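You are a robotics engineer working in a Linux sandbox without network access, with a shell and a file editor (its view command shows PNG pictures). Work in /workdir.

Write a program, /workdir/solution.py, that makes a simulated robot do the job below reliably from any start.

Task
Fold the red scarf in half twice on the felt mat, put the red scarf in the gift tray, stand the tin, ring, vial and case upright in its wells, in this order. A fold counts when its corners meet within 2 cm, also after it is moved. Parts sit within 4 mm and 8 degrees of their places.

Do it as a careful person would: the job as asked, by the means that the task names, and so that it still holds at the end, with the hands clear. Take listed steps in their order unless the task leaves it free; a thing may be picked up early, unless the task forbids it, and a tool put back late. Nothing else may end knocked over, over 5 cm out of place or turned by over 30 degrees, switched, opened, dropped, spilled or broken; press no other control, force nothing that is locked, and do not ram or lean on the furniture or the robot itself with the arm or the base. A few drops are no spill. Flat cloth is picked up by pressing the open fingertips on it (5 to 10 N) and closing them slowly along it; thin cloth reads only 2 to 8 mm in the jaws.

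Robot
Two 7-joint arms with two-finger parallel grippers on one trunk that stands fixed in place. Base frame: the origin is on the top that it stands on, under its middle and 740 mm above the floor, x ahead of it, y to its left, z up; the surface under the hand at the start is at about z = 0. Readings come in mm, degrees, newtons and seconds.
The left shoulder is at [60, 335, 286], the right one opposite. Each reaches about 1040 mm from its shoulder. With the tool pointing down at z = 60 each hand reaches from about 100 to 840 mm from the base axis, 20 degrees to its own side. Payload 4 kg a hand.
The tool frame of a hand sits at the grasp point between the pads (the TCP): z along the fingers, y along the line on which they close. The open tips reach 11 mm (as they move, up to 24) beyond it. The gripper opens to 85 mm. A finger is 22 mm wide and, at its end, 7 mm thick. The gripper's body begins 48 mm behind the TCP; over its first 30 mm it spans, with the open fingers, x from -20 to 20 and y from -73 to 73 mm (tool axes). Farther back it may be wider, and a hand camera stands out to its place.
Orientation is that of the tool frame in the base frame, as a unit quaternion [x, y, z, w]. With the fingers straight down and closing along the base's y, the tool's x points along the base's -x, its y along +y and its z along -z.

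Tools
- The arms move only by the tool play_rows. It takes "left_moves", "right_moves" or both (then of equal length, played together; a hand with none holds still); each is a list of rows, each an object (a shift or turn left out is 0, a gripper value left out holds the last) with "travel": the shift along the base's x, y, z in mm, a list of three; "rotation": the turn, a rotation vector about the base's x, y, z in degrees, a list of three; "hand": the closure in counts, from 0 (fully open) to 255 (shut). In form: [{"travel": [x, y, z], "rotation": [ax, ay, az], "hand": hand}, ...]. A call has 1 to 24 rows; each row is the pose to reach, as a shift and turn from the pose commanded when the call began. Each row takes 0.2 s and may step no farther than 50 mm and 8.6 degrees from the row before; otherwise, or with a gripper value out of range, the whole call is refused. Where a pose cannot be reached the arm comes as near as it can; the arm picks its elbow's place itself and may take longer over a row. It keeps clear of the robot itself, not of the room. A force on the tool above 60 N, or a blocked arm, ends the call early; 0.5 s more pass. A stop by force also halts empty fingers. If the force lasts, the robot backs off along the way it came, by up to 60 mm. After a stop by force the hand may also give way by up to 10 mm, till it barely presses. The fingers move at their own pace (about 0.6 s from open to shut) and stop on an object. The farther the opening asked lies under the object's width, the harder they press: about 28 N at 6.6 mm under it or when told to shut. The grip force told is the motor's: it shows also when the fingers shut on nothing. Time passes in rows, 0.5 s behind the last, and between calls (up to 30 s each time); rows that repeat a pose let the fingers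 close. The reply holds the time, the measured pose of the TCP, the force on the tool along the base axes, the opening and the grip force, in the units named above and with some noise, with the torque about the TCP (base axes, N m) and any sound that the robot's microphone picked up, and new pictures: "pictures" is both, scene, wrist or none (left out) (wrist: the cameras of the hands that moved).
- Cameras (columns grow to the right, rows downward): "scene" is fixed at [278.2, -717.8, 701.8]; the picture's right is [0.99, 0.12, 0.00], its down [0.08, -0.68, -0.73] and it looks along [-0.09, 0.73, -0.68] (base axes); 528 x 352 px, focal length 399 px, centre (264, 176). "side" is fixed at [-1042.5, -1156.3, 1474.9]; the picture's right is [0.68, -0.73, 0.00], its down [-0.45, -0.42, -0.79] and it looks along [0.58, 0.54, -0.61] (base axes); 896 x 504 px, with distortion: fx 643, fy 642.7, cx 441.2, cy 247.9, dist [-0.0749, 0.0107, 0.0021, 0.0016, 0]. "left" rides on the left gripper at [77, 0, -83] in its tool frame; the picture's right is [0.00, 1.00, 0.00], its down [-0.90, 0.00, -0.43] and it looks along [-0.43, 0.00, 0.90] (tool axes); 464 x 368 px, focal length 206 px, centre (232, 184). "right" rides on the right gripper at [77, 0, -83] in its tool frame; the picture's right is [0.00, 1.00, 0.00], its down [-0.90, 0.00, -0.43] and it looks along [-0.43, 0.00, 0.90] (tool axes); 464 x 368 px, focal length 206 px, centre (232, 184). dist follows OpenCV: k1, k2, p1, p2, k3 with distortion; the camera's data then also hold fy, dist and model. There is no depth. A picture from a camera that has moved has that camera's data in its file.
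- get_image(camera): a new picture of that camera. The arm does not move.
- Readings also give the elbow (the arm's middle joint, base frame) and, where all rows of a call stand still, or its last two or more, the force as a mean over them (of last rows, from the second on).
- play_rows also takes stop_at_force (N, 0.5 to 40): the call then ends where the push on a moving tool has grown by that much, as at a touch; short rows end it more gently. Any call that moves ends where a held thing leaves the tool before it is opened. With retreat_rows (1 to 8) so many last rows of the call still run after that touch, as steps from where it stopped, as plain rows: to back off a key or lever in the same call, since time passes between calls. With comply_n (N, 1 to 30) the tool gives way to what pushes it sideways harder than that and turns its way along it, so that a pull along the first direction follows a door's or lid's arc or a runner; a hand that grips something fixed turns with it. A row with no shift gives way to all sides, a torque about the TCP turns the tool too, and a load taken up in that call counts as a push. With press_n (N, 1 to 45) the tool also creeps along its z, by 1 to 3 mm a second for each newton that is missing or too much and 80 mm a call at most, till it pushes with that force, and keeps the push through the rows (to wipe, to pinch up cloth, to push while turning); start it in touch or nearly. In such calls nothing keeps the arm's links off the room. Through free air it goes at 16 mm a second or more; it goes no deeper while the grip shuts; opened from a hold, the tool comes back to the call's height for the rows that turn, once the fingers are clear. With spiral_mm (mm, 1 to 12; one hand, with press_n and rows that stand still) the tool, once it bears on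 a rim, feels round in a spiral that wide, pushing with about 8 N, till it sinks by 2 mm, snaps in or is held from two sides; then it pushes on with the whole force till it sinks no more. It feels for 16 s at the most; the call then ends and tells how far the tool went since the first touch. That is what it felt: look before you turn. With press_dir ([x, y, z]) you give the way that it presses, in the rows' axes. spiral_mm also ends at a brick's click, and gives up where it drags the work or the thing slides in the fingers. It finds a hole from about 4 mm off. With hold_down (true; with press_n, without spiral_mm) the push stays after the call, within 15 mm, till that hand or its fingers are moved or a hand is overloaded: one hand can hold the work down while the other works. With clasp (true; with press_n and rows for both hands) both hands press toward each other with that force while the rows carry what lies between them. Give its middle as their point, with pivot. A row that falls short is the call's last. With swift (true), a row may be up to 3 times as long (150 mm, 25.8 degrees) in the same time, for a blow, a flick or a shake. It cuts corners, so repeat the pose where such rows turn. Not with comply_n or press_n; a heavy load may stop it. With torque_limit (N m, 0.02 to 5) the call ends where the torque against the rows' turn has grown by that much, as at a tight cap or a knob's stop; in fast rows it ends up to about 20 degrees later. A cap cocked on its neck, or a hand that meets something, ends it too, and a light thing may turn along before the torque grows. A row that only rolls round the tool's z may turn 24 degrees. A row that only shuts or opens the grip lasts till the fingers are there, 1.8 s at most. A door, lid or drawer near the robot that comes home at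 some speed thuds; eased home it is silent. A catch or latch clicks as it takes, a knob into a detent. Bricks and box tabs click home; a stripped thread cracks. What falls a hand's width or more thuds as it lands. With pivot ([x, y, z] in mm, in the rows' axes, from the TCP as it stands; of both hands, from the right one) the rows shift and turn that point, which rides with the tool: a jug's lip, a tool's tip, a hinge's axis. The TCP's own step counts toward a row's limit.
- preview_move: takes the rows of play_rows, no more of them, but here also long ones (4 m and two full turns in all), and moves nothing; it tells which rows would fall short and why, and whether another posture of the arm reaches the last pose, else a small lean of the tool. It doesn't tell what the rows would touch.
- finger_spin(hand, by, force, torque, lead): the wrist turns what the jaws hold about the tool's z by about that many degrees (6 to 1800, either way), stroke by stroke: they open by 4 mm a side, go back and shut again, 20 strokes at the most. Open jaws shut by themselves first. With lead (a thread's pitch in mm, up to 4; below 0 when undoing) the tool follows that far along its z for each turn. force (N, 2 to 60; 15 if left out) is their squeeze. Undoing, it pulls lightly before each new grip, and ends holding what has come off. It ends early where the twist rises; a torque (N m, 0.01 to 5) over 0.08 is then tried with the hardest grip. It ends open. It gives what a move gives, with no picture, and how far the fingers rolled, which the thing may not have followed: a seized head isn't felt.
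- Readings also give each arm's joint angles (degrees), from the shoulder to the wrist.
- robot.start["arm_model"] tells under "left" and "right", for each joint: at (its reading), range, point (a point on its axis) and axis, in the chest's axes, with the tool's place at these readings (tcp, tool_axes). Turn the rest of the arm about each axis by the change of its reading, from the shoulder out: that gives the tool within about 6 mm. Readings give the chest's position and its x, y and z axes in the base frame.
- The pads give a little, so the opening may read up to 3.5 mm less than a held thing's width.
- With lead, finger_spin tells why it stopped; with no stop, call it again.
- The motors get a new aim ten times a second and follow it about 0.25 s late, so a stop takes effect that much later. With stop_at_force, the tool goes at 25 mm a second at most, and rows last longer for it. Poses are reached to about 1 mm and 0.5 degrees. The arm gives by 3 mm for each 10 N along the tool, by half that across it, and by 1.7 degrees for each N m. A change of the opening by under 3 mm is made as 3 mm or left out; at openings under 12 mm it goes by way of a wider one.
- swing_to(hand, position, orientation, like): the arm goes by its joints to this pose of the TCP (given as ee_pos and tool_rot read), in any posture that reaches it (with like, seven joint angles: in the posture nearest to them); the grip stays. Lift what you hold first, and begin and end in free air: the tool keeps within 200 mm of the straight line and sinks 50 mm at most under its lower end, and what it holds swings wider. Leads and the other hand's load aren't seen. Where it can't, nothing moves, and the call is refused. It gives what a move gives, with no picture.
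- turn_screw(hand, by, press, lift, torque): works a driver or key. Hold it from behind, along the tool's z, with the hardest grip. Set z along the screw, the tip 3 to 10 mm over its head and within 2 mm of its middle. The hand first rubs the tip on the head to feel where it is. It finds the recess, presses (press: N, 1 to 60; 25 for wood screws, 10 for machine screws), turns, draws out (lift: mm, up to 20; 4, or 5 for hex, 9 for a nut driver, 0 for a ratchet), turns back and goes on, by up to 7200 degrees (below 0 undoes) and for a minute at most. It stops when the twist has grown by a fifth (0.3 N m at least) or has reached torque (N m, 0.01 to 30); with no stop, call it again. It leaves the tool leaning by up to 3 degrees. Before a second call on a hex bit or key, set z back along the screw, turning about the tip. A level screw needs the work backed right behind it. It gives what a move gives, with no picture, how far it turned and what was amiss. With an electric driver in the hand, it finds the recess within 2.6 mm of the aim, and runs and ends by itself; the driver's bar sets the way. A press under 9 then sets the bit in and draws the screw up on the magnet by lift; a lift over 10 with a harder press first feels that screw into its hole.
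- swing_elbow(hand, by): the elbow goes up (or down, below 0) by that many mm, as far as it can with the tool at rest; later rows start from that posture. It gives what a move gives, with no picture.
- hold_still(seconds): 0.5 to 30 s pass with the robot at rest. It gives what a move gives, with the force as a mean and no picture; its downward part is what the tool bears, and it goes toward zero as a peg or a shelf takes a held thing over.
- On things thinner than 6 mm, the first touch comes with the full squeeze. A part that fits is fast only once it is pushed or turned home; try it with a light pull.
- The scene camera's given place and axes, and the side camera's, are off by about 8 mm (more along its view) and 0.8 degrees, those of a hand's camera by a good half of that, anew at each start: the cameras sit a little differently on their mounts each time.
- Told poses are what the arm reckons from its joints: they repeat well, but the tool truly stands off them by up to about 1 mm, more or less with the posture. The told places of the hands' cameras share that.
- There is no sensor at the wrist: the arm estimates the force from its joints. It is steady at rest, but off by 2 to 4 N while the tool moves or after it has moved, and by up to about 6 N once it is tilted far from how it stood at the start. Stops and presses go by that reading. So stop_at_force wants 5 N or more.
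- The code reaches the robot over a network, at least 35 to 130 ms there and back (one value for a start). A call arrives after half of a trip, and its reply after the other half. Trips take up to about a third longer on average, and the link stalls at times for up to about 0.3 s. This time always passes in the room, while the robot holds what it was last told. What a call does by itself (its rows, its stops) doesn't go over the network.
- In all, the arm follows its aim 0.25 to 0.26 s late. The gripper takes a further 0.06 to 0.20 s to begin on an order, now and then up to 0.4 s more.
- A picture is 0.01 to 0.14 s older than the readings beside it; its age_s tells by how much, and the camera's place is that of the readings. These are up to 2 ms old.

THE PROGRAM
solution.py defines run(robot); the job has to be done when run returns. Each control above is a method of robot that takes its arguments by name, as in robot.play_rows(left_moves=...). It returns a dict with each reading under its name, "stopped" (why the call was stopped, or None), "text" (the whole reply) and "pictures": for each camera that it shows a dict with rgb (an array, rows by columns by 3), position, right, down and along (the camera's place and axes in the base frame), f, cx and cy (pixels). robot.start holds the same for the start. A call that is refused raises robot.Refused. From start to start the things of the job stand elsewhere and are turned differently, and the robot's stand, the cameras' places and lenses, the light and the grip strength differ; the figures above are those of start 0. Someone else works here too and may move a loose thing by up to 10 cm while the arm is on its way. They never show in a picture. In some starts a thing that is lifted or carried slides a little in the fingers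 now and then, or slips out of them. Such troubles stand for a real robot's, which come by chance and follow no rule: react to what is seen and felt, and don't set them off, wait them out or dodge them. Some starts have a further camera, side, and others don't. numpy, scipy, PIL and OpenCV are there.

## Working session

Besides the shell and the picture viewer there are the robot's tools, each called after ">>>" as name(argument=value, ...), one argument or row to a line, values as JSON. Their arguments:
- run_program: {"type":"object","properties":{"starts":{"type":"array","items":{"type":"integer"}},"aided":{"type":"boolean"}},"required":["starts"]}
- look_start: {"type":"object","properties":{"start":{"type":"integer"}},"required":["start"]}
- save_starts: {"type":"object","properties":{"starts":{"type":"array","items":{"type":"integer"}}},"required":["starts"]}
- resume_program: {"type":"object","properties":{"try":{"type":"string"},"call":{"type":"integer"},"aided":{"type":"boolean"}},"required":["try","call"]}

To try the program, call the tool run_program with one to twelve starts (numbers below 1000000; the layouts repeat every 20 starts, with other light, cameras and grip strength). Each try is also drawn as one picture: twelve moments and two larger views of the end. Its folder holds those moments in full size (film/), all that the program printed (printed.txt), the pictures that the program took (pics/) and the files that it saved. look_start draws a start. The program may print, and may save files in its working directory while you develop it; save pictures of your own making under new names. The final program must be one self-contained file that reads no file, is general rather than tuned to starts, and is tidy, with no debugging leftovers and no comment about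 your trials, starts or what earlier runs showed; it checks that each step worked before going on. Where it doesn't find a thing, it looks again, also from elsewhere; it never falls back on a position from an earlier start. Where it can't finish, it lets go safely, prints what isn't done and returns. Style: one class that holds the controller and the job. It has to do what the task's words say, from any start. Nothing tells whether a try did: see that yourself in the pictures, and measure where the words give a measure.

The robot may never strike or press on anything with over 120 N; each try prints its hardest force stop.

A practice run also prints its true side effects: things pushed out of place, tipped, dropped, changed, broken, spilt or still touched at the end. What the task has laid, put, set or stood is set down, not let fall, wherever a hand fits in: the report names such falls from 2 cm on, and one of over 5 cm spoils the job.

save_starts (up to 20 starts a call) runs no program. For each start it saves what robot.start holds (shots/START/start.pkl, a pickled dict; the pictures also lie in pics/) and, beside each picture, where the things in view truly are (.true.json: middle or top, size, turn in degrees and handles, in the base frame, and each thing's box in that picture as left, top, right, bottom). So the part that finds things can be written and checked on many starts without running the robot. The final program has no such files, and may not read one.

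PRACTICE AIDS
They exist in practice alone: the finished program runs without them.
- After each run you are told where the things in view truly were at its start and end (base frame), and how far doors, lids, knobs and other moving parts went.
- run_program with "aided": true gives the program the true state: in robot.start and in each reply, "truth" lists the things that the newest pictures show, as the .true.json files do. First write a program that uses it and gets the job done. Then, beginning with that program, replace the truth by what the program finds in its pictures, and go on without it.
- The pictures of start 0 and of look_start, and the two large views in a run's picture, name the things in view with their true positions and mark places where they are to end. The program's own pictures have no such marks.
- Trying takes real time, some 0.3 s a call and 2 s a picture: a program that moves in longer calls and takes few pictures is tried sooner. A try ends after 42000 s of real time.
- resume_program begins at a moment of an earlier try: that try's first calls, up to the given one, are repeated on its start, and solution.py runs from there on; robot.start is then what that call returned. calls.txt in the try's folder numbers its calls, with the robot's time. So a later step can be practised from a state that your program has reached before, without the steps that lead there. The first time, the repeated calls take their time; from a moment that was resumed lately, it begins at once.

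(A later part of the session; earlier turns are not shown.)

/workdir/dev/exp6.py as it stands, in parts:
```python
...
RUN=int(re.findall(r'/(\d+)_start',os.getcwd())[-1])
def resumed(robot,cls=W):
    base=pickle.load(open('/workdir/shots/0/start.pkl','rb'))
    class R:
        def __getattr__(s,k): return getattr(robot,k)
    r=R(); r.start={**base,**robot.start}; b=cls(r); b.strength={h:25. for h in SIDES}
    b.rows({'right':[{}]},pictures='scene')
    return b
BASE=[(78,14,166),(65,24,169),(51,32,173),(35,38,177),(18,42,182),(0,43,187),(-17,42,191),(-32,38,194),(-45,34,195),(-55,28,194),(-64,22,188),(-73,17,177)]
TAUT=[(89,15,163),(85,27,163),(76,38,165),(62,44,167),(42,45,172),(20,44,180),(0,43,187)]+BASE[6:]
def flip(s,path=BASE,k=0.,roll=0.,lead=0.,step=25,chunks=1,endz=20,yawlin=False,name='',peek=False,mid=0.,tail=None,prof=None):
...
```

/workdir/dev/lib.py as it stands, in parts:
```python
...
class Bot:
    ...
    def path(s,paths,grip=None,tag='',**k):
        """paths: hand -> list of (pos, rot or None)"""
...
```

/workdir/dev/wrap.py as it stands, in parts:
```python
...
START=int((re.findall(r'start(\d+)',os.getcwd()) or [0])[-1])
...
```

>>> resume_program(
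  try="057_start39",
  call=45,
  aided=true,
)

```text
start 39: the program ran to its end; ended at 108 s after 6 calls; force stops 0; side effects: none; picture: runs/082_start39/film.png
truly, at the start (base frame, mm): red scarf middle [350.0, 3.0, 3.0], its own corners [[170.0, 183.0, 3.0], [170.0, -177.0, 3.0], [530.0, -177.0, 3.0], [530.0, 183.0, 3.0]], 100% lying open; felt mat top [410.0, 23.0, 3.0], turned 90.0 degrees; gift tray top [242.0, -387.0, 4.0], turned 90.0 degrees; hair pin tin middle [191.0, -636.0, 13.0], turned 131.0 degrees; wooden scarf ring middle [418.0, -670.0, 13.0], turned 155.0 degrees; glitter vial middle [38.0, -625.0, 21.0], turned -22.0 degrees; brooch case middle [319.0, -651.0, 15.0], turned -34.0 degrees; bare hair stick middle [182.0, -796.0, 22.0], turned -90.0 degrees; bare hair stick middle [182.0, -834.0, 22.0], turned -90.0 degrees; bare hair stick middle [182.0, -872.0, 22.0], turned -90.0 degrees; stick rest middle [160.0, -835.0, 11.0], turned -90.0 degrees; pearl bead middle [210.0, -980.0, 11.0], turned -90.0 degrees; pearl bead middle [160.0, -980.0, 11.0], turned -90.0 degrees; spacer bead middle [110.0, -980.0, 8.0], turned -90.0 degrees; bead tray middle [160.0, -1080.0, 5.0], turned -90.0 degrees; gift tray middle [242.0, -427.0, 15.0], turned -90.0 degrees
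truly, at the end (base frame, mm): red scarf middle [379.0, 4.0, 7.0], its own corners [[466.0, -85.0, 4.0], [473.0, -70.0, 4.0], [468.0, -79.0, 4.0], [450.0, -89.0, 4.0]], 25% lying open; felt mat top [410.0, 23.0, 3.0], turned 90.0 degrees; gift tray top [242.0, -387.0, 4.0], turned 90.0 degrees; hair pin tin middle [191.0, -636.0, 13.0], turned 131.0 degrees; wooden scarf ring middle [418.0, -670.0, 13.0], turned 155.0 degrees; glitter vial middle [38.0, -625.0, 21.0], turned -22.0 degrees; brooch case middle [319.0, -651.0, 15.0], turned -34.0 degrees; small wicker basket middle [489.0, -452.0, 20.0], turned -83.0 degrees; gift tray middle [242.0, -427.0, 15.0], turned -90.0 degrees
```

```bash
cd /workdir && grep -h '^R' runs/07[7-9]_*/log.txt runs/08[0-2]_*/log.txt | cut -c3-;  grep -h -c ' flip ' runs/07[7-9]_*/log.txt runs/08[0-2]_*/log.txt | paste -s; grep -h -E 'short|stopped' runs/07[7-9]_*/log.txt runs/08[0-2]_*/log.txt | cut -c1-300
```

```text
31 rel pre [-8,4] C0 [155,-182,5] C3-C0 [-2,2,-1] d1 [3,4] top 29.0 w 25.7
32 rel pre [-4,2] C0 [160,-183,5] C3-C0 [-10,-2,-1] d1 [3,4] top 25.0 w 25.6
34 rel pre [0,3] C0 [159,-184,4] C3-C0 [-6,-1,0] d1 [3,6] top 24.0 w 25.6
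22 rel pre [-10,6] C0 [159,-181,4] C3-C0 [-1,7,0] d1 [3,4] top 26.0 w 25.5
29 rel pre [-9,5] C0 [160,-184,4] C3-C0 [-5,4,0] d1 [3,4] top 27.0 w 25.7
39 rel pre [-9,9] C0 [155,-185,4] C3-C0 [-16,-4,0] d1 [3,3] top 25.0 w 25.5
5	5	5	5	5	5
```

```bash
cd /workdir; cat > solution.py <<'E'
import sys; sys.path.insert(0,'/workdir/dev')
from exp6 import *
P=[0,22,42,48,35,14,0]
V={83:dict(path=TAUT,prof=[0,35,58,58,35,14,0],lead=20),84:dict(path=TAUT,prof=P,lead=42),85:dict(path=BASE,prof=P,lead=20),86:dict(path=TAUT,prof=P,lead=20,k=.5)}
def run(robot):
    flip(resumed(robot),name=f'{START} {RUN}',**V[RUN])
E
```

```text
(no output)
```

>>> resume_program(
  try="057_start39",
  call=45,
  aided=true,
)

```text
start 39: the program ran to its end; ended at 109 s after 6 calls; force stops 0; side effects: none; picture: runs/083_start39/film.png
truly, at the start (base frame, mm): red scarf middle [350.0, 3.0, 3.0], its own corners [[170.0, 183.0, 3.0], [170.0, -177.0, 3.0], [530.0, -177.0, 3.0], [530.0, 183.0, 3.0]], 100% lying open; felt mat top [410.0, 23.0, 3.0], turned 90.0 degrees; gift tray top [242.0, -387.0, 4.0], turned 90.0 degrees; hair pin tin middle [191.0, -636.0, 13.0], turned 131.0 degrees; wooden scarf ring middle [418.0, -670.0, 13.0], turned 155.0 degrees; glitter vial middle [38.0, -625.0, 21.0], turned -22.0 degrees; brooch case middle [319.0, -651.0, 15.0], turned -34.0 degrees; bare hair stick middle [182.0, -796.0, 22.0], turned -90.0 degrees; bare hair stick middle [182.0, -834.0, 22.0], turned -90.0 degrees; bare hair stick middle [182.0, -872.0, 22.0], turned -90.0 degrees; stick rest middle [160.0, -835.0, 11.0], turned -90.0 degrees; pearl bead middle [210.0, -980.0, 11.0], turned -90.0 degrees; pearl bead middle [160.0, -980.0, 11.0], turned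 -90.0 degrees; spacer bead middle [110.0, -980.0, 8.0], turned -90.0 degrees; bead tray middle [160.0, -1080.0, 5.0], turned -90.0 degrees; gift tray middle [242.0, -427.0, 15.0], turned -90.0 degrees
truly, at the end (base frame, mm): red scarf middle [381.0, 6.0, 8.0], its own corners [[469.0, -81.0, 5.0], [473.0, -69.0, 4.0], [468.0, -79.0, 4.0], [468.0, -73.0, 4.0]], 25% lying open; felt mat top [410.0, 23.0, 3.0], turned 90.0 degrees; gift tray top [242.0, -387.0, 4.0], turned 90.0 degrees; hair pin tin middle [191.0, -636.0, 13.0], turned 131.0 degrees; wooden scarf ring middle [418.0, -670.0, 13.0], turned 155.0 degrees; glitter vial middle [38.0, -625.0, 21.0], turned -22.0 degrees; brooch case middle [319.0, -651.0, 15.0], turned -34.0 degrees; small wicker basket middle [489.0, -452.0, 20.0], turned -83.0 degrees; gift tray middle [242.0, -427.0, 15.0], turned -90.0 degrees
```

>>> resume_program(
  try="057_start39",
  call=45,
  aided=true,
)

```text
start 39: the program ran to its end; ended at 109 s after 6 calls; force stops 0; side effects: none; picture: runs/084_start39/film.png
truly, at the start (base frame, mm): red scarf middle [350.0, 3.0, 3.0], its own corners [[170.0, 183.0, 3.0], [170.0, -177.0, 3.0], [530.0, -177.0, 3.0], [530.0, 183.0, 3.0]], 100% lying open; felt mat top [410.0, 23.0, 3.0], turned 90.0 degrees; gift tray top [242.0, -387.0, 4.0], turned 90.0 degrees; hair pin tin middle [191.0, -636.0, 13.0], turned 131.0 degrees; wooden scarf ring middle [418.0, -670.0, 13.0], turned 155.0 degrees; glitter vial middle [38.0, -625.0, 21.0], turned -22.0 degrees; brooch case middle [319.0, -651.0, 15.0], turned -34.0 degrees; bare hair stick middle [182.0, -796.0, 22.0], turned -90.0 degrees; bare hair stick middle [182.0, -834.0, 22.0],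 turned -90.0 degrees; bare hair stick middle [182.0, -872.0, 22.0], turned -90.0 degrees; stick rest middle [160.0, -835.0, 11.0], turned -90.0 degrees; pearl bead middle [210.0, -980.0, 11.0], turned -90.0 degrees; pearl bead middle [160.0, -980.0, 11.0], turned -90.0 degrees; spacer bead middle [110.0, -980.0, 8.0], turned -90.0 degrees; bead tray middle [160.0, -1080.0, 5.0], turned -90.0 degrees; gift tray middle [242.0, -427.0, 15.0], turned -90.0 degrees
truly, at the end (base frame, mm): red scarf middle [382.0, 5.0, 7.0], its own corners [[471.0, -82.0, 5.0], [473.0, -70.0, 3.0], [467.0, -81.0, 4.0], [467.0, -77.0, 4.0]], 25% lying open; felt mat top [410.0, 23.0, 3.0], turned 90.0 degrees; gift tray top [242.0, -387.0, 4.0], turned 90.0 degrees; hair pin tin middle [191.0, -636.0, 13.0], turned 131.0 degrees; wooden scarf ring middle [418.0, -670.0, 13.0], turned 155.0 degrees; glitter vial middle [38.0, -625.0, 21.0], turned -22.0 degrees; brooch case middle [319.0, -651.0, 15.0], turned -34.0 degrees; small wicker basket middle [489.0, -452.0, 20.0], turned -83.0 degrees; gift tray middle [242.0, -427.0, 15.0], turned -90.0 degrees
```

>>> resume_program(
  try="057_start39",
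  call=45,
  aided=true,
)

```text
start 39: the program ran to its end; ended at 108 s after 6 calls; force stops 0; side effects: none; picture: runs/085_start39/film.png
truly, at the start (base frame, mm): red scarf middle [350.0, 3.0, 3.0], its own corners [[170.0, 183.0, 3.0], [170.0, -177.0, 3.0], [530.0, -177.0, 3.0], [530.0, 183.0, 3.0]], 100% lying open; felt mat top [410.0, 23.0, 3.0], turned 90.0 degrees; gift tray top [242.0, -387.0, 4.0], turned 90.0 degrees; hair pin tin middle [191.0, -636.0, 13.0], turned 131.0 degrees; wooden scarf ring middle [418.0, -670.0, 13.0], turned 155.0 degrees; glitter vial middle [38.0, -625.0, 21.0], turned -22.0 degrees; brooch case middle [319.0, -651.0, 15.0], turned -34.0 degrees; bare hair stick middle [182.0, -796.0, 22.0], turned -90.0 degrees; bare hair stick middle [182.0, -834.0, 22.0], turned -90.0 degrees; bare hair stick middle [182.0, -872.0, 22.0], turned -90.0 degrees; stick rest middle [160.0, -835.0, 11.0], turned -90.0 degrees; pearl bead middle [210.0, -980.0, 11.0], turned -90.0 degrees; pearl bead middle [160.0, -980.0, 11.0], turned -90.0 degrees; spacer bead middle [110.0, -980.0, 8.0], turned -90.0 degrees; bead tray middle [160.0, -1080.0, 5.0], turned -90.0 degrees; gift tray middle [242.0, -427.0, 15.0], turned -90.0 degrees
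truly, at the end (base frame, mm): red scarf middle [383.0, 6.0, 8.0], its own corners [[467.0, -85.0, 5.0], [469.0, -74.0, 3.0], [465.0, -84.0, 4.0], [465.0, -79.0, 4.0]], 26% lying open; felt mat top [410.0, 23.0, 3.0], turned 90.0 degrees; gift tray top [242.0, -387.0, 4.0], turned 90.0 degrees; hair pin tin middle [191.0, -636.0, 13.0], turned 131.0 degrees; wooden scarf ring middle [418.0, -670.0, 13.0], turned 155.0 degrees; glitter vial middle [38.0, -625.0, 21.0], turned -22.0 degrees; brooch case middle [319.0, -651.0, 15.0], turned -34.0 degrees; small wicker basket middle [489.0, -452.0, 20.0], turned -83.0 degrees; gift tray middle [242.0, -427.0, 15.0], turned -90.0 degrees
```

>>> resume_program(
  try="057_start39",
  call=45,
  aided=true,
)

```text
start 39: the program ran to its end; ended at 108 s after 6 calls; force stops 0; side effects: none; picture: runs/086_start39/film.png
truly, at the start (base frame, mm): red scarf middle [350.0, 3.0, 3.0], its own corners [[170.0, 183.0, 3.0], [170.0, -177.0, 3.0], [530.0, -177.0, 3.0], [530.0, 183.0, 3.0]], 100% lying open; felt mat top [410.0, 23.0, 3.0], turned 90.0 degrees; gift tray top [242.0, -387.0, 4.0], turned 90.0 degrees; hair pin tin middle [191.0, -636.0, 13.0], turned 131.0 degrees; wooden scarf ring middle [418.0, -670.0, 13.0], turned 155.0 degrees; glitter vial middle [38.0, -625.0, 21.0], turned -22.0 degrees; brooch case middle [319.0, -651.0, 15.0], turned -34.0 degrees; bare hair stick middle [182.0, -796.0, 22.0], turned -90.0 degrees; bare hair stick middle [182.0, -834.0, 22.0], turned -90.0 degrees; bare hair stick middle [182.0, -872.0, 22.0], turned -90.0 degrees; stick rest middle [160.0, -835.0, 11.0], turned -90.0 degrees; pearl bead middle [210.0, -980.0, 11.0], turned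 -90.0 degrees; pearl bead middle [160.0, -980.0, 11.0], turned -90.0 degrees; spacer bead middle [110.0, -980.0, 8.0], turned -90.0 degrees; bead tray middle [160.0, -1080.0, 5.0], turned -90.0 degrees; gift tray middle [242.0, -427.0, 15.0], turned -90.0 degrees
truly, at the end (base frame, mm): red scarf middle [380.0, 7.0, 8.0], its own corners [[465.0, -82.0, 5.0], [472.0, -70.0, 3.0], [468.0, -80.0, 4.0], [459.0, -79.0, 4.0]], 25% lying open; felt mat top [410.0, 23.0, 3.0], turned 90.0 degrees; gift tray top [242.0, -387.0, 4.0], turned 90.0 degrees; hair pin tin middle [191.0, -636.0, 13.0], turned 131.0 degrees; wooden scarf ring middle [418.0, -670.0, 13.0], turned 155.0 degrees; glitter vial middle [38.0, -625.0, 21.0], turned -22.0 degrees; brooch case middle [319.0, -651.0, 15.0], turned -34.0 degrees; small wicker basket middle [489.0, -452.0, 20.0], turned -83.0 degrees; gift tray middle [242.0, -427.0, 15.0], turned -90.0 degrees
```

```bash
cd /workdir && grep -h '^R' runs/08[3-6]_*/log.txt | cut -c3-
```

```text
39 83 rel pre [-9,9] C0 [158,-181,5] C3-C0 [-1,8,-1] d1 [3,4] top 24.0 w 25.5
39 84 rel pre [-9,9] C0 [160,-182,5] C3-C0 [-4,5,-1] d1 [3,3] top 26.0 w 25.5
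39 85 rel pre [-9,9] C0 [156,-185,5] C3-C0 [-2,6,-1] d1 [-1,-1] top 24.0 w 25.5
39 86 rel pre [-9,9] C0 [154,-182,5] C3-C0 [-6,3,-1] d1 [2,3] top 29.0 w 25.5
```

```bash
cd /workdir; cat dev/p0_head.py; cat dev/p1_motion.py
```

```text
"""Fold the red scarf twice, lay it in the gift tray and stand four parts in the tray's wells.

Lengths are in mm, angles in degrees, forces in newtons, all in the base frame unless said otherwise.
A hand's yaw is 0 with its camera toward -x and its jaws closing along y; its tilt leans it toward its camera.
The pose of a thing is (x, y, z of its foot, roll, pitch, yaw).
"""
import cv2
import numpy as np
from scipy.ndimage import map_coordinates, maximum_filter
from scipy.optimize import least_squares
from scipy.spatial.transform import Rotation as Rot

SIDES = {"left": 1, "right": -1}
UP = np.array([0.0, 0.0, 1.0])
DOWN = Rot.from_quat([0, 1, 0, 0])
WRIST = 309.0                   # from the TCP back to the wrist's centre
NEAR, FAR = 258.0, 712.0        # distances of the wrist from the shoulder at which the arm works well

SCARF, MAT = 360.0, 3.5         # side of the scarf, height at which it lies
PINCH, HALF = 164.5, 162.0      # from the scarf's middle to each hand when it pinches, and when it carries
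FLIP_SLOPE = 40.0               # of the arc on which the second fold is turned over
SPAN, BIAS = 32.0, 5.0          # opening of the jaws for that pinch, and their turn against the edge
NUDGE, GATHER = 38.0, 64.0      # how far the four corners are pushed together, and the opening that takes them
ROLL = 8.0                      # lifts the inner finger clear of the cloth while the outer one pushes
DROOP = 180.0                   # length of the folded scarf as it hangs from its corners
INSERT_TOP, WELL_FLOOR = 16.0, 8.0
BAY = 147.0                     # from the row of wells to the middle of the tray's free bay
PARTS = {                       # width, height, place of the well along the row; in the order of the task
    "tin": (50.0, 25.0, 74.0),
    "ring": (32.0, 26.0, 16.5),
    "vial": (23.0, 42.0, -27.5),
    "case": (44.0, 29.0, -77.0),
}
OPEN_BY = 16.0                  # the jaws come down this much wider than the part
HOVERS = (110.0, 55.0)          # heights over the grasp from which a part is looked at
CARRY = 44.0                    # least height of a carried part's foot

# Pictures are read in three tones: log brightness, log red over green and log blue over green.
LIGHT, RED, BLUE = np.eye(3)
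CUES = {    # the tone in which a part stands out, that patch's size and height, and its ranges of red and blue
    "tin": (RED + BLUE, 20.0, 25.0, (0.04, 0.65), (-0.14, 0.22)),
    "ring": (-LIGHT, 9.0, 26.0, (0.11, 1.2), (-1.3, -0.08)),
    "vial": (-RED - 0.5 * BLUE, 8.0, 24.0, (-1.0, 0.15), (-1.5, -0.2)),
    "case": (BLUE - RED, 24.0, 22.0, (-0.8, -0.04), (0.15, 1.2)),
}
LIKELY = 0.42                   # share of a part's edges that must show from afar, to go and look closer
SURE = {"tin": 0.45, "ring": 0.7, "vial": 0.48, "case": 0.62}       # the share that must show from close by


class Job:
    """Controller and job. A step that cannot be done raises RuntimeError, which work() reports."""

    def __init__(self, robot):
        self.robot = robot
        self.now = robot.start
        self.model = {s: {k: np.array(v, float) for k, v in robot.start["arm_model"][s].items()} for s in SIDES}
        self.chest = np.array(robot.start["chest position"], float)
        self.chest_axes = np.array(robot.start["chest axes"], float).T
        self.shoulder = {s: self.chest + self.chest_axes @ (self.model[s]["point"][0] * (1, 1, 0)) for s in SIDES}
        self.mount = {s: np.zeros(6) for s in SIDES}
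        self.strength = {}
        self.scarf = {}
        self.insert = None
        self.loose = {}
        self.astray = None
        self.done = []

    # ------------------------------------------------------------------ readings and kinematics

    def call(self, name, **args):
        self.now = getattr(self.robot, name)(**args)
        return self.now

    def pos(self, side):
        return np.array(self.now[side + "_ee_pos"], float)

    def ori(self, side):
        return Rot.from_quat(self.now[side + "_tool_rot"])

    def width(self, side):
        return float(self.now[side + "_width"])

    @staticmethod
    def tool(yaw, tilt=0.0):
        return Rot.from_euler("z", yaw, degrees=True) * DOWN * Rot.from_euler("y", -tilt, degrees=True)

    @staticmethod
    def counts(width):
        return int(round(np.clip(255 * (1 - width / 85.0), 0, 255)))

    @staticmethod
    def tip(width):
        """How far the fingertips reach beyond the TCP at this opening."""
        return 24.0 - 13.0 * (width / 85.0) ** 2

    def wrist(self, side, pos, rot):
        """The wrist's centre, seen from the shoulder."""
        return pos - WRIST * rot.apply(UP) - self.shoulder[side]

    def strain(self, side, pos, rot):
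        """How far the wrist would be outside the room in which the arm works well."""
        reach = self.wrist(side, pos, rot)
        distance = np.linalg.norm(reach)
        return max(0.0, NEAR - distance, distance - FAR, 190.0 - np.linalg.norm(reach[:2]))

    def leaning(self, side, pos, yaw, toward=None):
        """The pose at pos that leans no more than its reach asks, along the arm or along the bearing given."""
        pos = np.array(pos, float)
        toward = self.bearing(pos - self.shoulder[side]) if toward is None else toward
        hinge = np.r_[self.heading(toward + 90), 0]
        turns = [Rot.from_rotvec(hinge * np.radians(lean)) * self.tool(yaw) for lean in sorted(range(-36, 37), key=abs)]
        return pos, min(turns, key=lambda rot: self.strain(side, pos, rot))

    def within(self, side, point, least, most):
        """The point, shifted along the arm until it lies between these distances from the shoulder."""
        out = point - self.shoulder[side][:2]
        return point + out * (np.clip(np.linalg.norm(out), least, most) / np.linalg.norm(out) - 1)

    def chain(self, side, joints):
        """TCP, tool axes, and a point and the axis of each joint."""
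        model = self.model[side]
        turn, shift = self.chest_axes, self.chest
        points, axes = np.empty((7, 3)), np.empty((7, 3))
        steps = Rot.from_rotvec(model["axis"] * np.radians(joints - model["at"])[:, None]).as_matrix()
        for i in range(7):
            points[i] = turn @ model["point"][i] + shift
            axes[i] = turn @ model["axis"][i]
            turn = turn @ steps[i]
            shift = points[i] - turn @ model["point"][i]
        return turn @ model["tcp"] + shift, turn @ model["tool_axes"].T, points, axes

    def posture(self, side, pos, rot):
        """Joint angles that reach a pose with the elbow up, or None."""
        model, goal = self.model[side], rot.as_matrix()
        low, high = model["range"].T + np.array([[1.5], [-1.5]])
        joints = np.array([self.bearing(self.wrist(side, pos, rot)) * np.sign(model["axis"][0][2]), 25, 0, 100, 0, 55, 0])
        _, facing, _, axes = self.chain(side, joints)
        twist = Rot.from_matrix(goal @ facing.T).as_quat()
        joints[6] = (np.degrees(2 * np.arctan2(twist[:3] @ axes[6], twist[3])) + 180) % 360 - 180
        for step in range(60):
            joints = np.clip(joints, low, high)
            tcp, facing, points, axes = self.chain(side, joints)
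            error = np.r_[(pos - tcp) / 300.0, Rot.from_matrix(goal @ facing.T).as_rotvec()]
            if step > 5 and np.abs(error).max() < 2e-3:
                return joints
            jacobian = np.vstack([np.cross(axes, tcp - points).T / 300.0, axes.T])
            inverse = jacobian.T @ np.linalg.inv(jacobian @ jacobian.T + 2e-3 * np.eye(6))
            upright = -0.3 * np.radians(joints) * (np.arange(7) == 2) * (step < 25)
            change = inverse @ error + upright - inverse @ (jacobian @ upright)
            joints = joints + np.degrees(change * min(1.0, 0.4 / max(np.abs(change).max(), 1e-9)))
        return None

    def stance(self, side, pos, rot):
        """A pose as the wrist's radius and bearing about the shoulder, height, unwrapped yaw and the hand's lean."""
        reach = self.wrist(side, pos, rot)
        _, _, z, w = (DOWN.inv() * rot).as_quat()
        bearing = self.bearing(reach)
        yaw = bearing + (-np.degrees(2 * np.arctan2(z, w)) - bearing) % 360
        lean = np.degrees((self.tool(yaw).inv() * rot).as_rotvec())
        return np.r_[np.linalg.norm(reach[:2]), bearing, pos[2], yaw, lean[:2]]

    def from_stance(self, side, stance):
        radius, bearing, z, yaw = stance[:4]
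        rot = self.tool(yaw) * Rot.from_rotvec(np.radians(np.r_[stance[4:], 0]))
        return np.r_[self.shoulder[side][:2] + radius * self.heading(bearing) + WRIST * rot.apply(UP)[:2], z], rot

    # ------------------------------------------------------------------ moving

    def rows(self, rows, **options):
        return self.call("play_rows", **{side + "_moves": r for side, r in rows.items()}, **options)

    def grip(self, sides, *widths):
        self.rows({side: [{"hand": self.counts(w)} for w in widths] for side in sides})

    def spaced(self, paths, step):
        """Rows of poses through the waypoints of each hand; a waypoint is a position or (position, rotation)."""
        last = {side: (self.pos(side), self.ori(side)) for side in paths}
        rows = []
        for waypoints in zip(*paths.values()):
            goal = {s: w if isinstance(w, tuple) else (w, last[s][1]) for s, w in zip(paths, waypoints)}
            legs = {s: (goal[s][0] - last[s][0], (goal[s][1] * last[s][1].inv()).as_rotvec()) for s in paths}
            count = max(1, *(int(np.ceil(max(np.linalg.norm(shift) / step, np.degrees(np.linalg.norm(turn)) / 8.0)))
                             for shift, turn in legs.values()))
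            rows += [{s: (last[s][0] + f * shift, Rot.from_rotvec(f * turn) * last[s][1])
                      for s, (shift, turn) in legs.items()} for f in np.arange(1, count + 1) / count]
            last = goal
        return rows

    def near(self, side, pos, rot, distance=6.0):
        return (np.linalg.norm(self.pos(side) - pos) < distance
                and np.degrees((rot * self.ori(side).inv()).magnitude()) < distance / 2)

    def follow(self, rows, grip=None, **options):
        """Plays rows of poses; tells whether the hands got through them."""
        hand = {} if grip is None else {"hand": self.counts(grip)}
        while rows:
            batch, rows = rows[:24], rows[24:]
            moves = {}
            for side in batch[0]:
                here, back = self.pos(side), self.ori(side).inv()
                moves[side] = [{"travel": (row[side][0] - here).tolist(),
                                "rotation": np.degrees((row[side][1] * back).as_rotvec()).tolist(), **hand}
                               for row in batch]
            if self.rows(moves, **options)["stopped"] or not all(self.near(s, *p, 8.0) for s, p in batch[-1].items()):
                return False
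            rows = rows and self.spaced({side: [row[side] for row in rows] for side in rows[0]}, 49.0)
        return True

    def move(self, paths, step=45.0, **options):
        return self.follow(self.spaced(paths, step), **options)

    def swing(self, side, pos, rot):
        """Goes by the joints, to an elbow-up posture where there is one."""
        like = self.posture(side, pos, rot)
        try:
            self.call("swing_to", hand=side, position=pos.tolist(), orientation=rot.as_quat().tolist(),
                      **({} if like is None else {"like": like.tolist()}))
        except self.robot.Refused:
            return False
        return self.near(side, pos, rot)

    def orbit(self, side, pos, rot, step=40.0):
        """Poses round the shoulder, the way that keeps the wrist within its reach and its range of turn."""
        start, end = self.stance(side, self.pos(side), self.ori(side)), self.stance(side, pos, rot)
        span = end - start
        length = np.linalg.norm([span[0], np.radians(span[1]) * max(start[0], end[0]), span[2]])
        count = int(max(length / step, np.linalg.norm(span[3:]) / 7.5)) + 1
        return [self.from_stance(side, start + span * (k + 1) / count) for k in range(count)]

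    def travel(self, side, pos, rot, **options):
        """Takes an empty hand through free air."""
        if self.move({side: self.orbit(side, pos, rot)}, step=48.0, **options):
            return True
        self.rise(side, 200.0)
        return (self.swing(side, np.r_[pos[:2], max(pos[2], 160.0)], rot)
                and self.move({side: [(pos, rot)]}, **options))

    def rise(self, side, z, **options):
        if self.pos(side)[2] < z - 3:
            self.move({side: [np.r_[self.pos(side)[:2], z]]}, **options)

    def view_from(self, side, point, z, yaw):
        """A view from a pose in free air, or None where the hand does not get there."""
        if self.travel(side, *self.leaning(side, np.r_[point, z], yaw), grip=85.0):
            return self.look(side)
        return None

    def park(self, side):
        """Takes a hand up and over to its own side of the scarf."""
        sign = SIDES[side]
        aside = sign * max(335.0, sign * self.scarf[side][1] + 200.0)
        if not self.travel(side, *self.leaning(side, [350.0, aside, 360.0], 180.0), grip=85.0):
            raise RuntimeError(f"the {side} hand cannot get out of the way")
```

```bash
cd /workdir; cat dev/p3_cloth.py; cat dev/exp6.py
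```

```text
    # ------------------------------------------------------------------ finding the work

    def survey(self):
        """Finds the scarf and the tray, and learns from the scarf's hem how each camera sits on its hand."""
        self.grip(SIDES, 0, 0)
        self.strength = {side: self.now[side + "_grip_force"] for side in SIDES}
        for side in SIDES:
            self.rise(side, 330.0)
        self.grip(SIDES, 85.0)
        for side, sign in SIDES.items():
            if not self.swing(side, *self.leaning(side, [380.0, sign * 270.0, 400.0], 180.0)):
                raise RuntimeError(f"the {side} hand cannot get over the table")
        views = {side: [self.look(side)] for side in SIDES}
        square = self.flat_scarf(views["left"] + views["right"])
        for side, point in (("left", (420, 100)), ("left", (420, 480)), ("right", (420, -100)), ("right", (420, -480))):
            if square is None:
                views[side] += filter(None, [self.view_from(side, point, 400.0, 180.0)])
                square = self.flat_scarf(views[side][-1:])
        if square is None:
            raise RuntimeError("the flat scarf is not in sight")
        self.scarf = {side: square for side in SIDES}
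        self.park("right")
        for side in SIDES:
            self.study_scarf(side, views[side])
            self.park(side)
        self.find_tray(self.mounted(views["right"][0], self.mount["right"]))

    def study_scarf(self, side, views):
        sign = SIDES[side]
        for _ in range(3):
            middle, angle = self.scarf[side][:2], self.scarf[side][2]
            for offset, z, yaw, reach in (((0, 0), 340, 180, 590), ((0, 150), 200, 180 + 90 * sign, 620),
                                          ((110, 160), 140, 180, 660), ((-90, 120), 220, 180 - 90 * sign, 620)):
                point = self.within(side, middle + self.turned([offset[0], sign * offset[1]], angle), 220, reach)
                views = views + list(filter(None, [self.view_from(side, point, z, yaw + angle)]))
            mount, square, error = self.calibrate(views, self.scarf[side])
            if error < 1.5 and len(views) > 2:
                self.mount[side], self.scarf[side] = mount, square
                return
            views, self.scarf[side] = [], square
        raise RuntimeError("the views of the scarf do not agree")

    def find_tray(self, view=None):
        """Finds the insert from above, then measures its wells from two sides."""
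        rough = view and self.find_insert(view)
        for point in ((380, -200), (330, -450), (250, -650), (520, -400)):
            if rough is None:
                view = self.view_from("right", point, 380.0, 180.0)
                rough = view and self.find_insert(view)
        if rough is None:
            raise RuntimeError("the gift tray is not in sight")
        self.insert = rough

    # ------------------------------------------------------------------ handling cloth

    def press(self, rows, force):
        self.rows(rows, press_n=force, press_dir=[0, 0, -1])

    def shut(self, sides):
        """Shuts the jaws on cloth. Jaws that stall on the mat are eased off it until they bite."""
        self.grip(sides, 0)
        for _ in range(4):
            sides = [side for side in sides if self.now[side + "_grip_force"] < 0.7 * self.strength[side]]
            if sides:
                self.rows({side: [{"travel": [0, 0, 2.0], "hand": 255}] * 4 for side in sides})

    def squeeze(self, sides, start, end, force, rows=1):
        """Changes the opening while the fingertips stay pressed on the mat."""
        self.press({side: [{"hand": self.counts(w), "travel": [0, 0, self.tip(w) - self.tip(start)]}
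                           for w in np.linspace(start, end, rows + 1)[1:]] for side in sides}, force)

    def ridge(self, side, outward):
        """How deep the hem is notched between the fingers, as it is where the cloth has risen between them."""
        view = self.look(side)
        along, out = np.meshgrid(np.arange(-36.0, 37.0), np.arange(-5.0, 40.0, 0.5), indexing="ij")
        points = self.pos(side)[:2] + self.turned(np.dstack([out, along]), outward)
        tones = self.sample(view["tones"], self.project(view, np.dstack([points, np.full(out.shape, MAT)])))
        hem, along = np.where((tones[..., 1] > 0.55) & (tones[..., 2] > -0.3), out, -5.0).max(1), along[:, 0]
        beside = np.abs(along) > 20
        return (np.polyval(np.polyfit(along[beside], hem[beside], 1), along) - hem)[np.abs(along) < 8].max()

    def pinch(self, spots, angle):
        """Presses the open fingertips on at each hand's spot by an edge and closes them on a ridge of cloth."""
        empty = list(spots)
        force = float(np.clip(1.45 * np.mean(list(self.strength.values())), 22, 42))    # more would slow the jaws
        for attempt in range(4):
            landing = MAT + 1.3 + self.tip(SPAN)
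            turn = {side: self.tool(angle + 180 + 90 * SIDES[side] + BIAS + 2 * attempt) for side in empty}
            if not self.move({side: [(np.r_[spots[side], landing + above], turn[side]) for above in (20, 0)]
                              for side in empty}, grip=SPAN):
                raise RuntimeError("the fingers cannot get down to the scarf")
            self.press({side: [{}] * 4 for side in empty}, force)
            self.squeeze(empty, SPAN, 15.0, force)
            self.press({side: [{}] * 3 for side in empty}, 8.0)
            risen = [side for side in empty if self.ridge(side, angle + 90 * SIDES[side]) > 2.3 or attempt > 1]
            flat = [side for side in empty if side not in risen]
            if risen:
                self.squeeze(risen, 15.0, 4.5, 8.0)
                self.shut(risen)
            if flat:
                self.squeeze(flat, 15.0, SPAN, 6.0, rows=4)
            empty = flat + [side for side in risen if self.width(side) < 1.0]
            if not empty:
                return
            self.move({side: [self.pos(side) + 20 * UP] for side in empty})
        raise RuntimeError("the fingers get no hold of the scarf")

    def carry_cloth(self, paths, step):
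        """Moves hands that hold cloth. A stop for a lost load counts only if the jaws are empty too."""
        rows = self.spaced(paths, step)
        for _ in range(4):
            arrived = self.follow(rows)
            if min(self.width(side) for side in paths) < 0.25:
                raise RuntimeError("the scarf slipped out of the fingers")
            if arrived:
                return
            side = next(iter(paths))
            passed = int(np.argmin([np.linalg.norm(row[side][0] - self.pos(side)) for row in rows]))
            rows = self.spaced({side: [row[side] for row in rows[passed:]] for side in paths}, 49.0)
        raise RuntimeError("the hands cannot carry the scarf on")

    def cloth_outline(self, view, z):
        """The scarf's outline on the level z."""
        contours = cv2.findContours(self.cloth(view), cv2.RETR_EXTERNAL, cv2.CHAIN_APPROX_NONE)[0]
        if not contours or len(contours[0]) < 40:
            raise RuntimeError("the scarf is not where it was laid")
        return self.ground(view, contours[0][:, 0].astype(float), z)

    @staticmethod
    def corner(outline, signs):
        """Where the outermost edges meet at the corner that points along these signs of x and y."""
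        points = outline * signs
        tip = points[points.sum(1).argmax()]
        return points[np.linalg.norm(points - tip, axis=1) < 25].max(0) * signs

    def fold_once(self):
        """Lifts the scarf by the middles of two opposite edges and lays it down halved. Both hands keep hold."""
        middle, angle = self.scarf["left"][:2], self.scarf["left"][2]
        spots = {side: self.scarf[side][:2] + self.turned([0, sign * PINCH], self.scarf[side][2])
                 for side, sign in SIDES.items()}
        for side, sign in SIDES.items():
            if not self.travel(side, np.r_[spots[side], 130.0], self.tool(angle + 180 + 90 * sign)):
                raise RuntimeError("the scarf's edge is out of reach")
        self.pinch(spots, angle)

        def both(waypoints):
            return {side: [self.leaning(side, np.r_[point + self.turned([0, sign * HALF], angle), z],
                                        angle + 180 + 90 * sign, angle + 90) for point, z in waypoints]
                    for side, sign in SIDES.items()}

        hang = middle + self.turned([590.0 - middle[0], np.clip(100.0 - middle[1], -25, 110)], angle)
        self.carry_cloth(both([(middle, 100), (middle, 235), ((middle + hang) / 2, 235), (hang, 235)]), 35.0)
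        self.rows({side: [{}] * 5 for side in SIDES})
        back = -self.heading(angle)
        self.carry_cloth(both([(hang + back * run, z) for run, z in ((30, 222), (55, 190), (255, 50), (280, 36))]), 25.0)
        return hang + back * 280, angle

    def fold_again(self, crease, angle):
        """The left hand turns its end of the crease over onto the other one. Gives the open corner."""
        def at(x, y, z):
            return np.r_[crease + self.turned([x, y], angle), z]

        self.grip(["right"], 26.0)
        self.move({"right": [at(-5, -HALF, 110)]})
        half = self.turned(self.outline_from(at(150, -100, 240), angle) - crease, -angle)
        far, near = self.corner(half, (1, 1)), self.corner(half, (1, -1))
        shift = np.clip(self.flip_shift(far, near), -25, 25)
        self.travel("right", *self.leaning("right", at(110, -HALF - 300, 240), 180.0))
        path = []
        for phase in np.arange(1, 13) / 12:
            bulge, drift = 0.9 * HALF * np.sin(np.pi * phase), 50.0 * phase
            ahead, up = bulge * self.heading(FLIP_SLOPE) + (drift, 0.7 * drift)
            path.append((at(ahead + phase * shift[0], HALF * np.cos(np.pi * phase) + phase * shift[1], 36 + up),
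                         self.tool(270.0 + angle - 180.0 * phase)))
        self.carry_cloth({"left": path + [at(shift[0], shift[1] - HALF, 40)]}, 25.0)
        self.grip(["left"], 26.0)
        self.move({"left": [self.pos("left") + 70 * UP, at(80, -60, 190)]})
        self.park("left")
        return self.open_corner(at(*near, 0)[:2], angle)

    def outline_from(self, pos, angle):
        view = self.view_from("right", self.within("right", pos[:2], 250, 660), pos[2], 180.0 + angle)
        if view is None:
            raise RuntimeError("the right hand cannot get over the scarf to look at it")
        return self.cloth_outline(view, MAT + 1)

    def open_corner(self, expected, angle):
        outline = self.outline_from(np.r_[expected + self.turned([-50, 20], angle), 130.0], angle)
        return self.turned(self.corner(self.turned(outline, -angle), (1, -1)), angle)

    def flip_shift(self, far, near):
        """Where the hand has to end so that the far corners come down on the near ones."""
        ahead, aside = near[0] - far[0] + 2.5, far[1] + near[1] + 4.5
        return 0.8 * ahead, 0.8 * (aside - ahead)

    def blade(self, point, bearing, width, roll):
        """The right hand's pose when its outer finger stands on the mat at point and faces along the bearing."""
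        ahead = np.r_[self.heading(bearing), 0]
        lean = Rot.from_rotvec(np.cross(ahead, UP) * np.radians(roll))
        rot = lean * self.tool(bearing + 90)
        edge = np.r_[point, MAT + 7 * np.sin(np.radians(roll))]
        return edge + lean.apply(ahead) * width / 2 - rot.apply(UP) * self.tip(width), rot

    def plough(self, stations):
        """Slides the outer finger over the mat through stations (x, y, bearing, opening, roll), pushing the cloth."""
        stations = np.array(stations, float)
        start, rot = self.blade(stations[0, :2], *stations[0, 2:])
        self.rise("right", 60.0)
        if not (self.travel("right", start + 35 * UP, rot, grip=stations[0, 3])
                and self.move({"right": [(start + 1.5 * UP, rot)]})):
            raise RuntimeError("the fingers cannot get down beside the scarf's corner")
        self.press({"right": [{}] * 5}, 12.0)
        rows = []
        for a, b in zip(stations, stations[1:]):
            for station in np.linspace(a, b, int(np.ceil((np.abs(b - a) / (6, 6, 7, 8, 3)).max())) + 1)[1:]:
                pos, turn = self.blade(station[:2], *station[2:])
                rows.append({"hand": self.counts(station[3]), "travel": (pos - start).tolist(),
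                             "rotation": np.degrees((turn * rot.inv()).as_rotvec()).tolist()})
        self.press({"right": rows}, 12.0)

    def gather(self, point, bearing, span):
        """Stations that close the jaws along the bearing, the inner finger standing still, from this opening."""
        return [(*(point + self.heading(bearing) * (span - width)), bearing, width, roll)
                for width, roll in ((span, ROLL), (32.0, ROLL), (12.0, 0.0), (6.0, 0.0))]

    def take_corners(self, corner, angle):
        """Pushes the four corners together along the diagonal and gathers them into the right hand."""
        bearing = 135.0 + angle
        inward = self.heading(bearing)
        for _ in range(3):
            self.plough([(*(corner - 6 * inward), bearing, GATHER, ROLL)]
                        + self.gather(corner + NUDGE * inward, bearing, GATHER))
            self.shut(["right"])
            spot = self.pos("right")
            lift = [spot + np.r_[inward * run, up] for run, up in ((3, 15), (20, 40), (55, 55))]
            self.move({"right": lift}, step=15.0)
            if self.width("right") > 0.25 and not self.left_behind(spot):
                return
            self.move({"right": [spot + np.r_[-inward * run, up] for run, up in ((0, 45), (25, 20), (25, 4))]}, step=15.0)
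            self.grip(["right"], 15, 25)
            self.rise("right", 100.0)
            corner = self.open_corner(corner, angle)
        raise RuntimeError("the fingers do not get all layers of the scarf")

    def left_behind(self, spot):
        """Whether cloth still lies at the spot from which the corners were lifted."""
        view = self.look("right")
        return self.sample(self.cloth(view).astype(float), self.project(view, np.r_[spot[:2], MAT][None]))[0] > 0.5

    def stow_scarf(self, corner, angle):
        """Lets the folded scarf hang from its four corners and lays it in the bay along a diagonal."""
        self.take_corners(corner, angle)
        here, inward = self.pos("right")[:2], self.heading(135.0 + angle)
        self.carry_cloth({"right": [self.leaning("right", np.r_[here + inward * run, z], 225.0 + angle)
                                    for run, z in ((45, 170), (60, DROOP + 90))]}, 30.0)
        bay = self.insert[:2] + self.turned([0, BAY + 3], self.insert[5])
        trail = max((self.insert[5] + a for a in (135.0, 45.0)), key=lambda a: min(
            np.linalg.norm(bay + run * self.heading(a) - self.shoulder["right"][:2]) for run in (124, -46)))

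        def over(run, z):
            return self.leaning("right", np.r_[bay + run * self.heading(trail), z], trail + 90)

        self.carry_cloth({"right": self.orbit("right", *over(124, DROOP + 90), step=28.0)}, 45.0)
        self.rows({"right": [{}] * 5})
        self.carry_cloth({"right": [over(*p) for p in ((124, DROOP + 35), (104, DROOP + 5), (-11, 62), (-46, 32))]}, 20.0)
        self.grip(["right"], 15, 25)
        self.move({"right": [self.pos("right") + 30 * UP, over(-36, 110)]})
        view = self.view_from("right", self.within("right", bay, 260, 640), 220.0, 180.0)
        x, y = self.turned(self.cloth_outline(view, 10.0) - self.insert[:2], -self.insert[5]).T
        self.report_bay(x, y)
        if np.abs(x).max() > 118 or np.abs(y - BAY).max() > 118:
            raise RuntimeError("the scarf does not lie inside the tray's bay")

    def report_bay(self, x, y):
        pass
from wrap import *
RUN=int(re.findall(r'/(\d+)_start',os.getcwd())[-1])
def resumed(robot,cls=W):
    base=pickle.load(open('/workdir/shots/0/start.pkl','rb'))
    class R:
        def __getattr__(s,k): return getattr(robot,k)
    r=R(); r.start={**base,**robot.start}; b=cls(r); b.strength={h:25. for h in SIDES}
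    b.rows({'right':[{}]},pictures='scene')
    return b
BASE=[(78,14,166),(65,24,169),(51,32,173),(35,38,177),(18,42,182),(0,43,187),(-17,42,191),(-32,38,194),(-45,34,195),(-55,28,194),(-64,22,188),(-73,17,177)]
TAUT=[(89,15,163),(85,27,163),(76,38,165),(62,44,167),(42,45,172),(20,44,180),(0,43,187)]+BASE[6:]
def flip(s,path=BASE,k=0.,roll=0.,lead=0.,step=25,chunks=1,endz=20,yawlin=False,name='',peek=False,mid=0.,tail=None,prof=None):
    O=s.pos('left')[:2]-[0,HALF]; P=s.corners()[:,:2]-O
    def note(t):
        Q=s.corners()-np.r_[O,0]; log('R',name,t,'pre',ri(P[0]-P[3]),'C0',ri(Q[0]),'C3-C0',ri(Q[3]-Q[0]),'d1',ri(Q[1,:2]-P[1]),'top',s.truth['red scarf']['top_z'],'w',s.width('left'))
    rows=[]; n=len(path)
    for i,(b,e,r) in enumerate(list(path)+[(np.degrees(np.arctan2(y,x)),np.degrees(np.arctan2(z,np.hypot(x,y))),np.linalg.norm([x,y,z])) for x,y,z in (tail or [(0,-162,endz)])]):
        p=np.r_[O+r*np.cos(np.radians(e))*s.heading(b),4+r*np.sin(np.radians(e))]
        ph=min(1,(i+1)/n); yaw=270-180*ph if yawlin else 180+b
        yaw-=lead*np.sin(np.pi*(90-b)/180)
        u=np.clip((-b)/60,0,1)
        rot=Rot.from_rotvec(np.r_[s.heading(b-90),0]*np.radians(k*e))*Rot.from_rotvec(np.r_[s.heading(b),0]*np.radians(np.interp(-b,[-90,-60,-30,0,30,60,90],prof) if prof else roll*u+mid*np.cos(np.radians(b))**2))*s.tool(yaw)
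        rows.append((p-16*rot.apply(UP),rot))
    for j,c in enumerate(np.array_split(np.arange(len(rows)),chunks)):
        s.carry_cloth({'left':[rows[i] for i in c]},step)
        if chunks>1: note(f'c{j}')
    pass
    if peek:
        s.travel('right',np.r_[O+[45,-245],150],s.tool(90,45)); s.move({'right':[(np.r_[O+[45,-245],80],s.tool(90,50))]}); s.look('right')
    s.grip(['left'],26.); s.move({'left':[s.pos('left')+70*UP]}); s.rows({'left':[{}]},pictures='scene'); note('rel')
    if peek: s.look('right')
```

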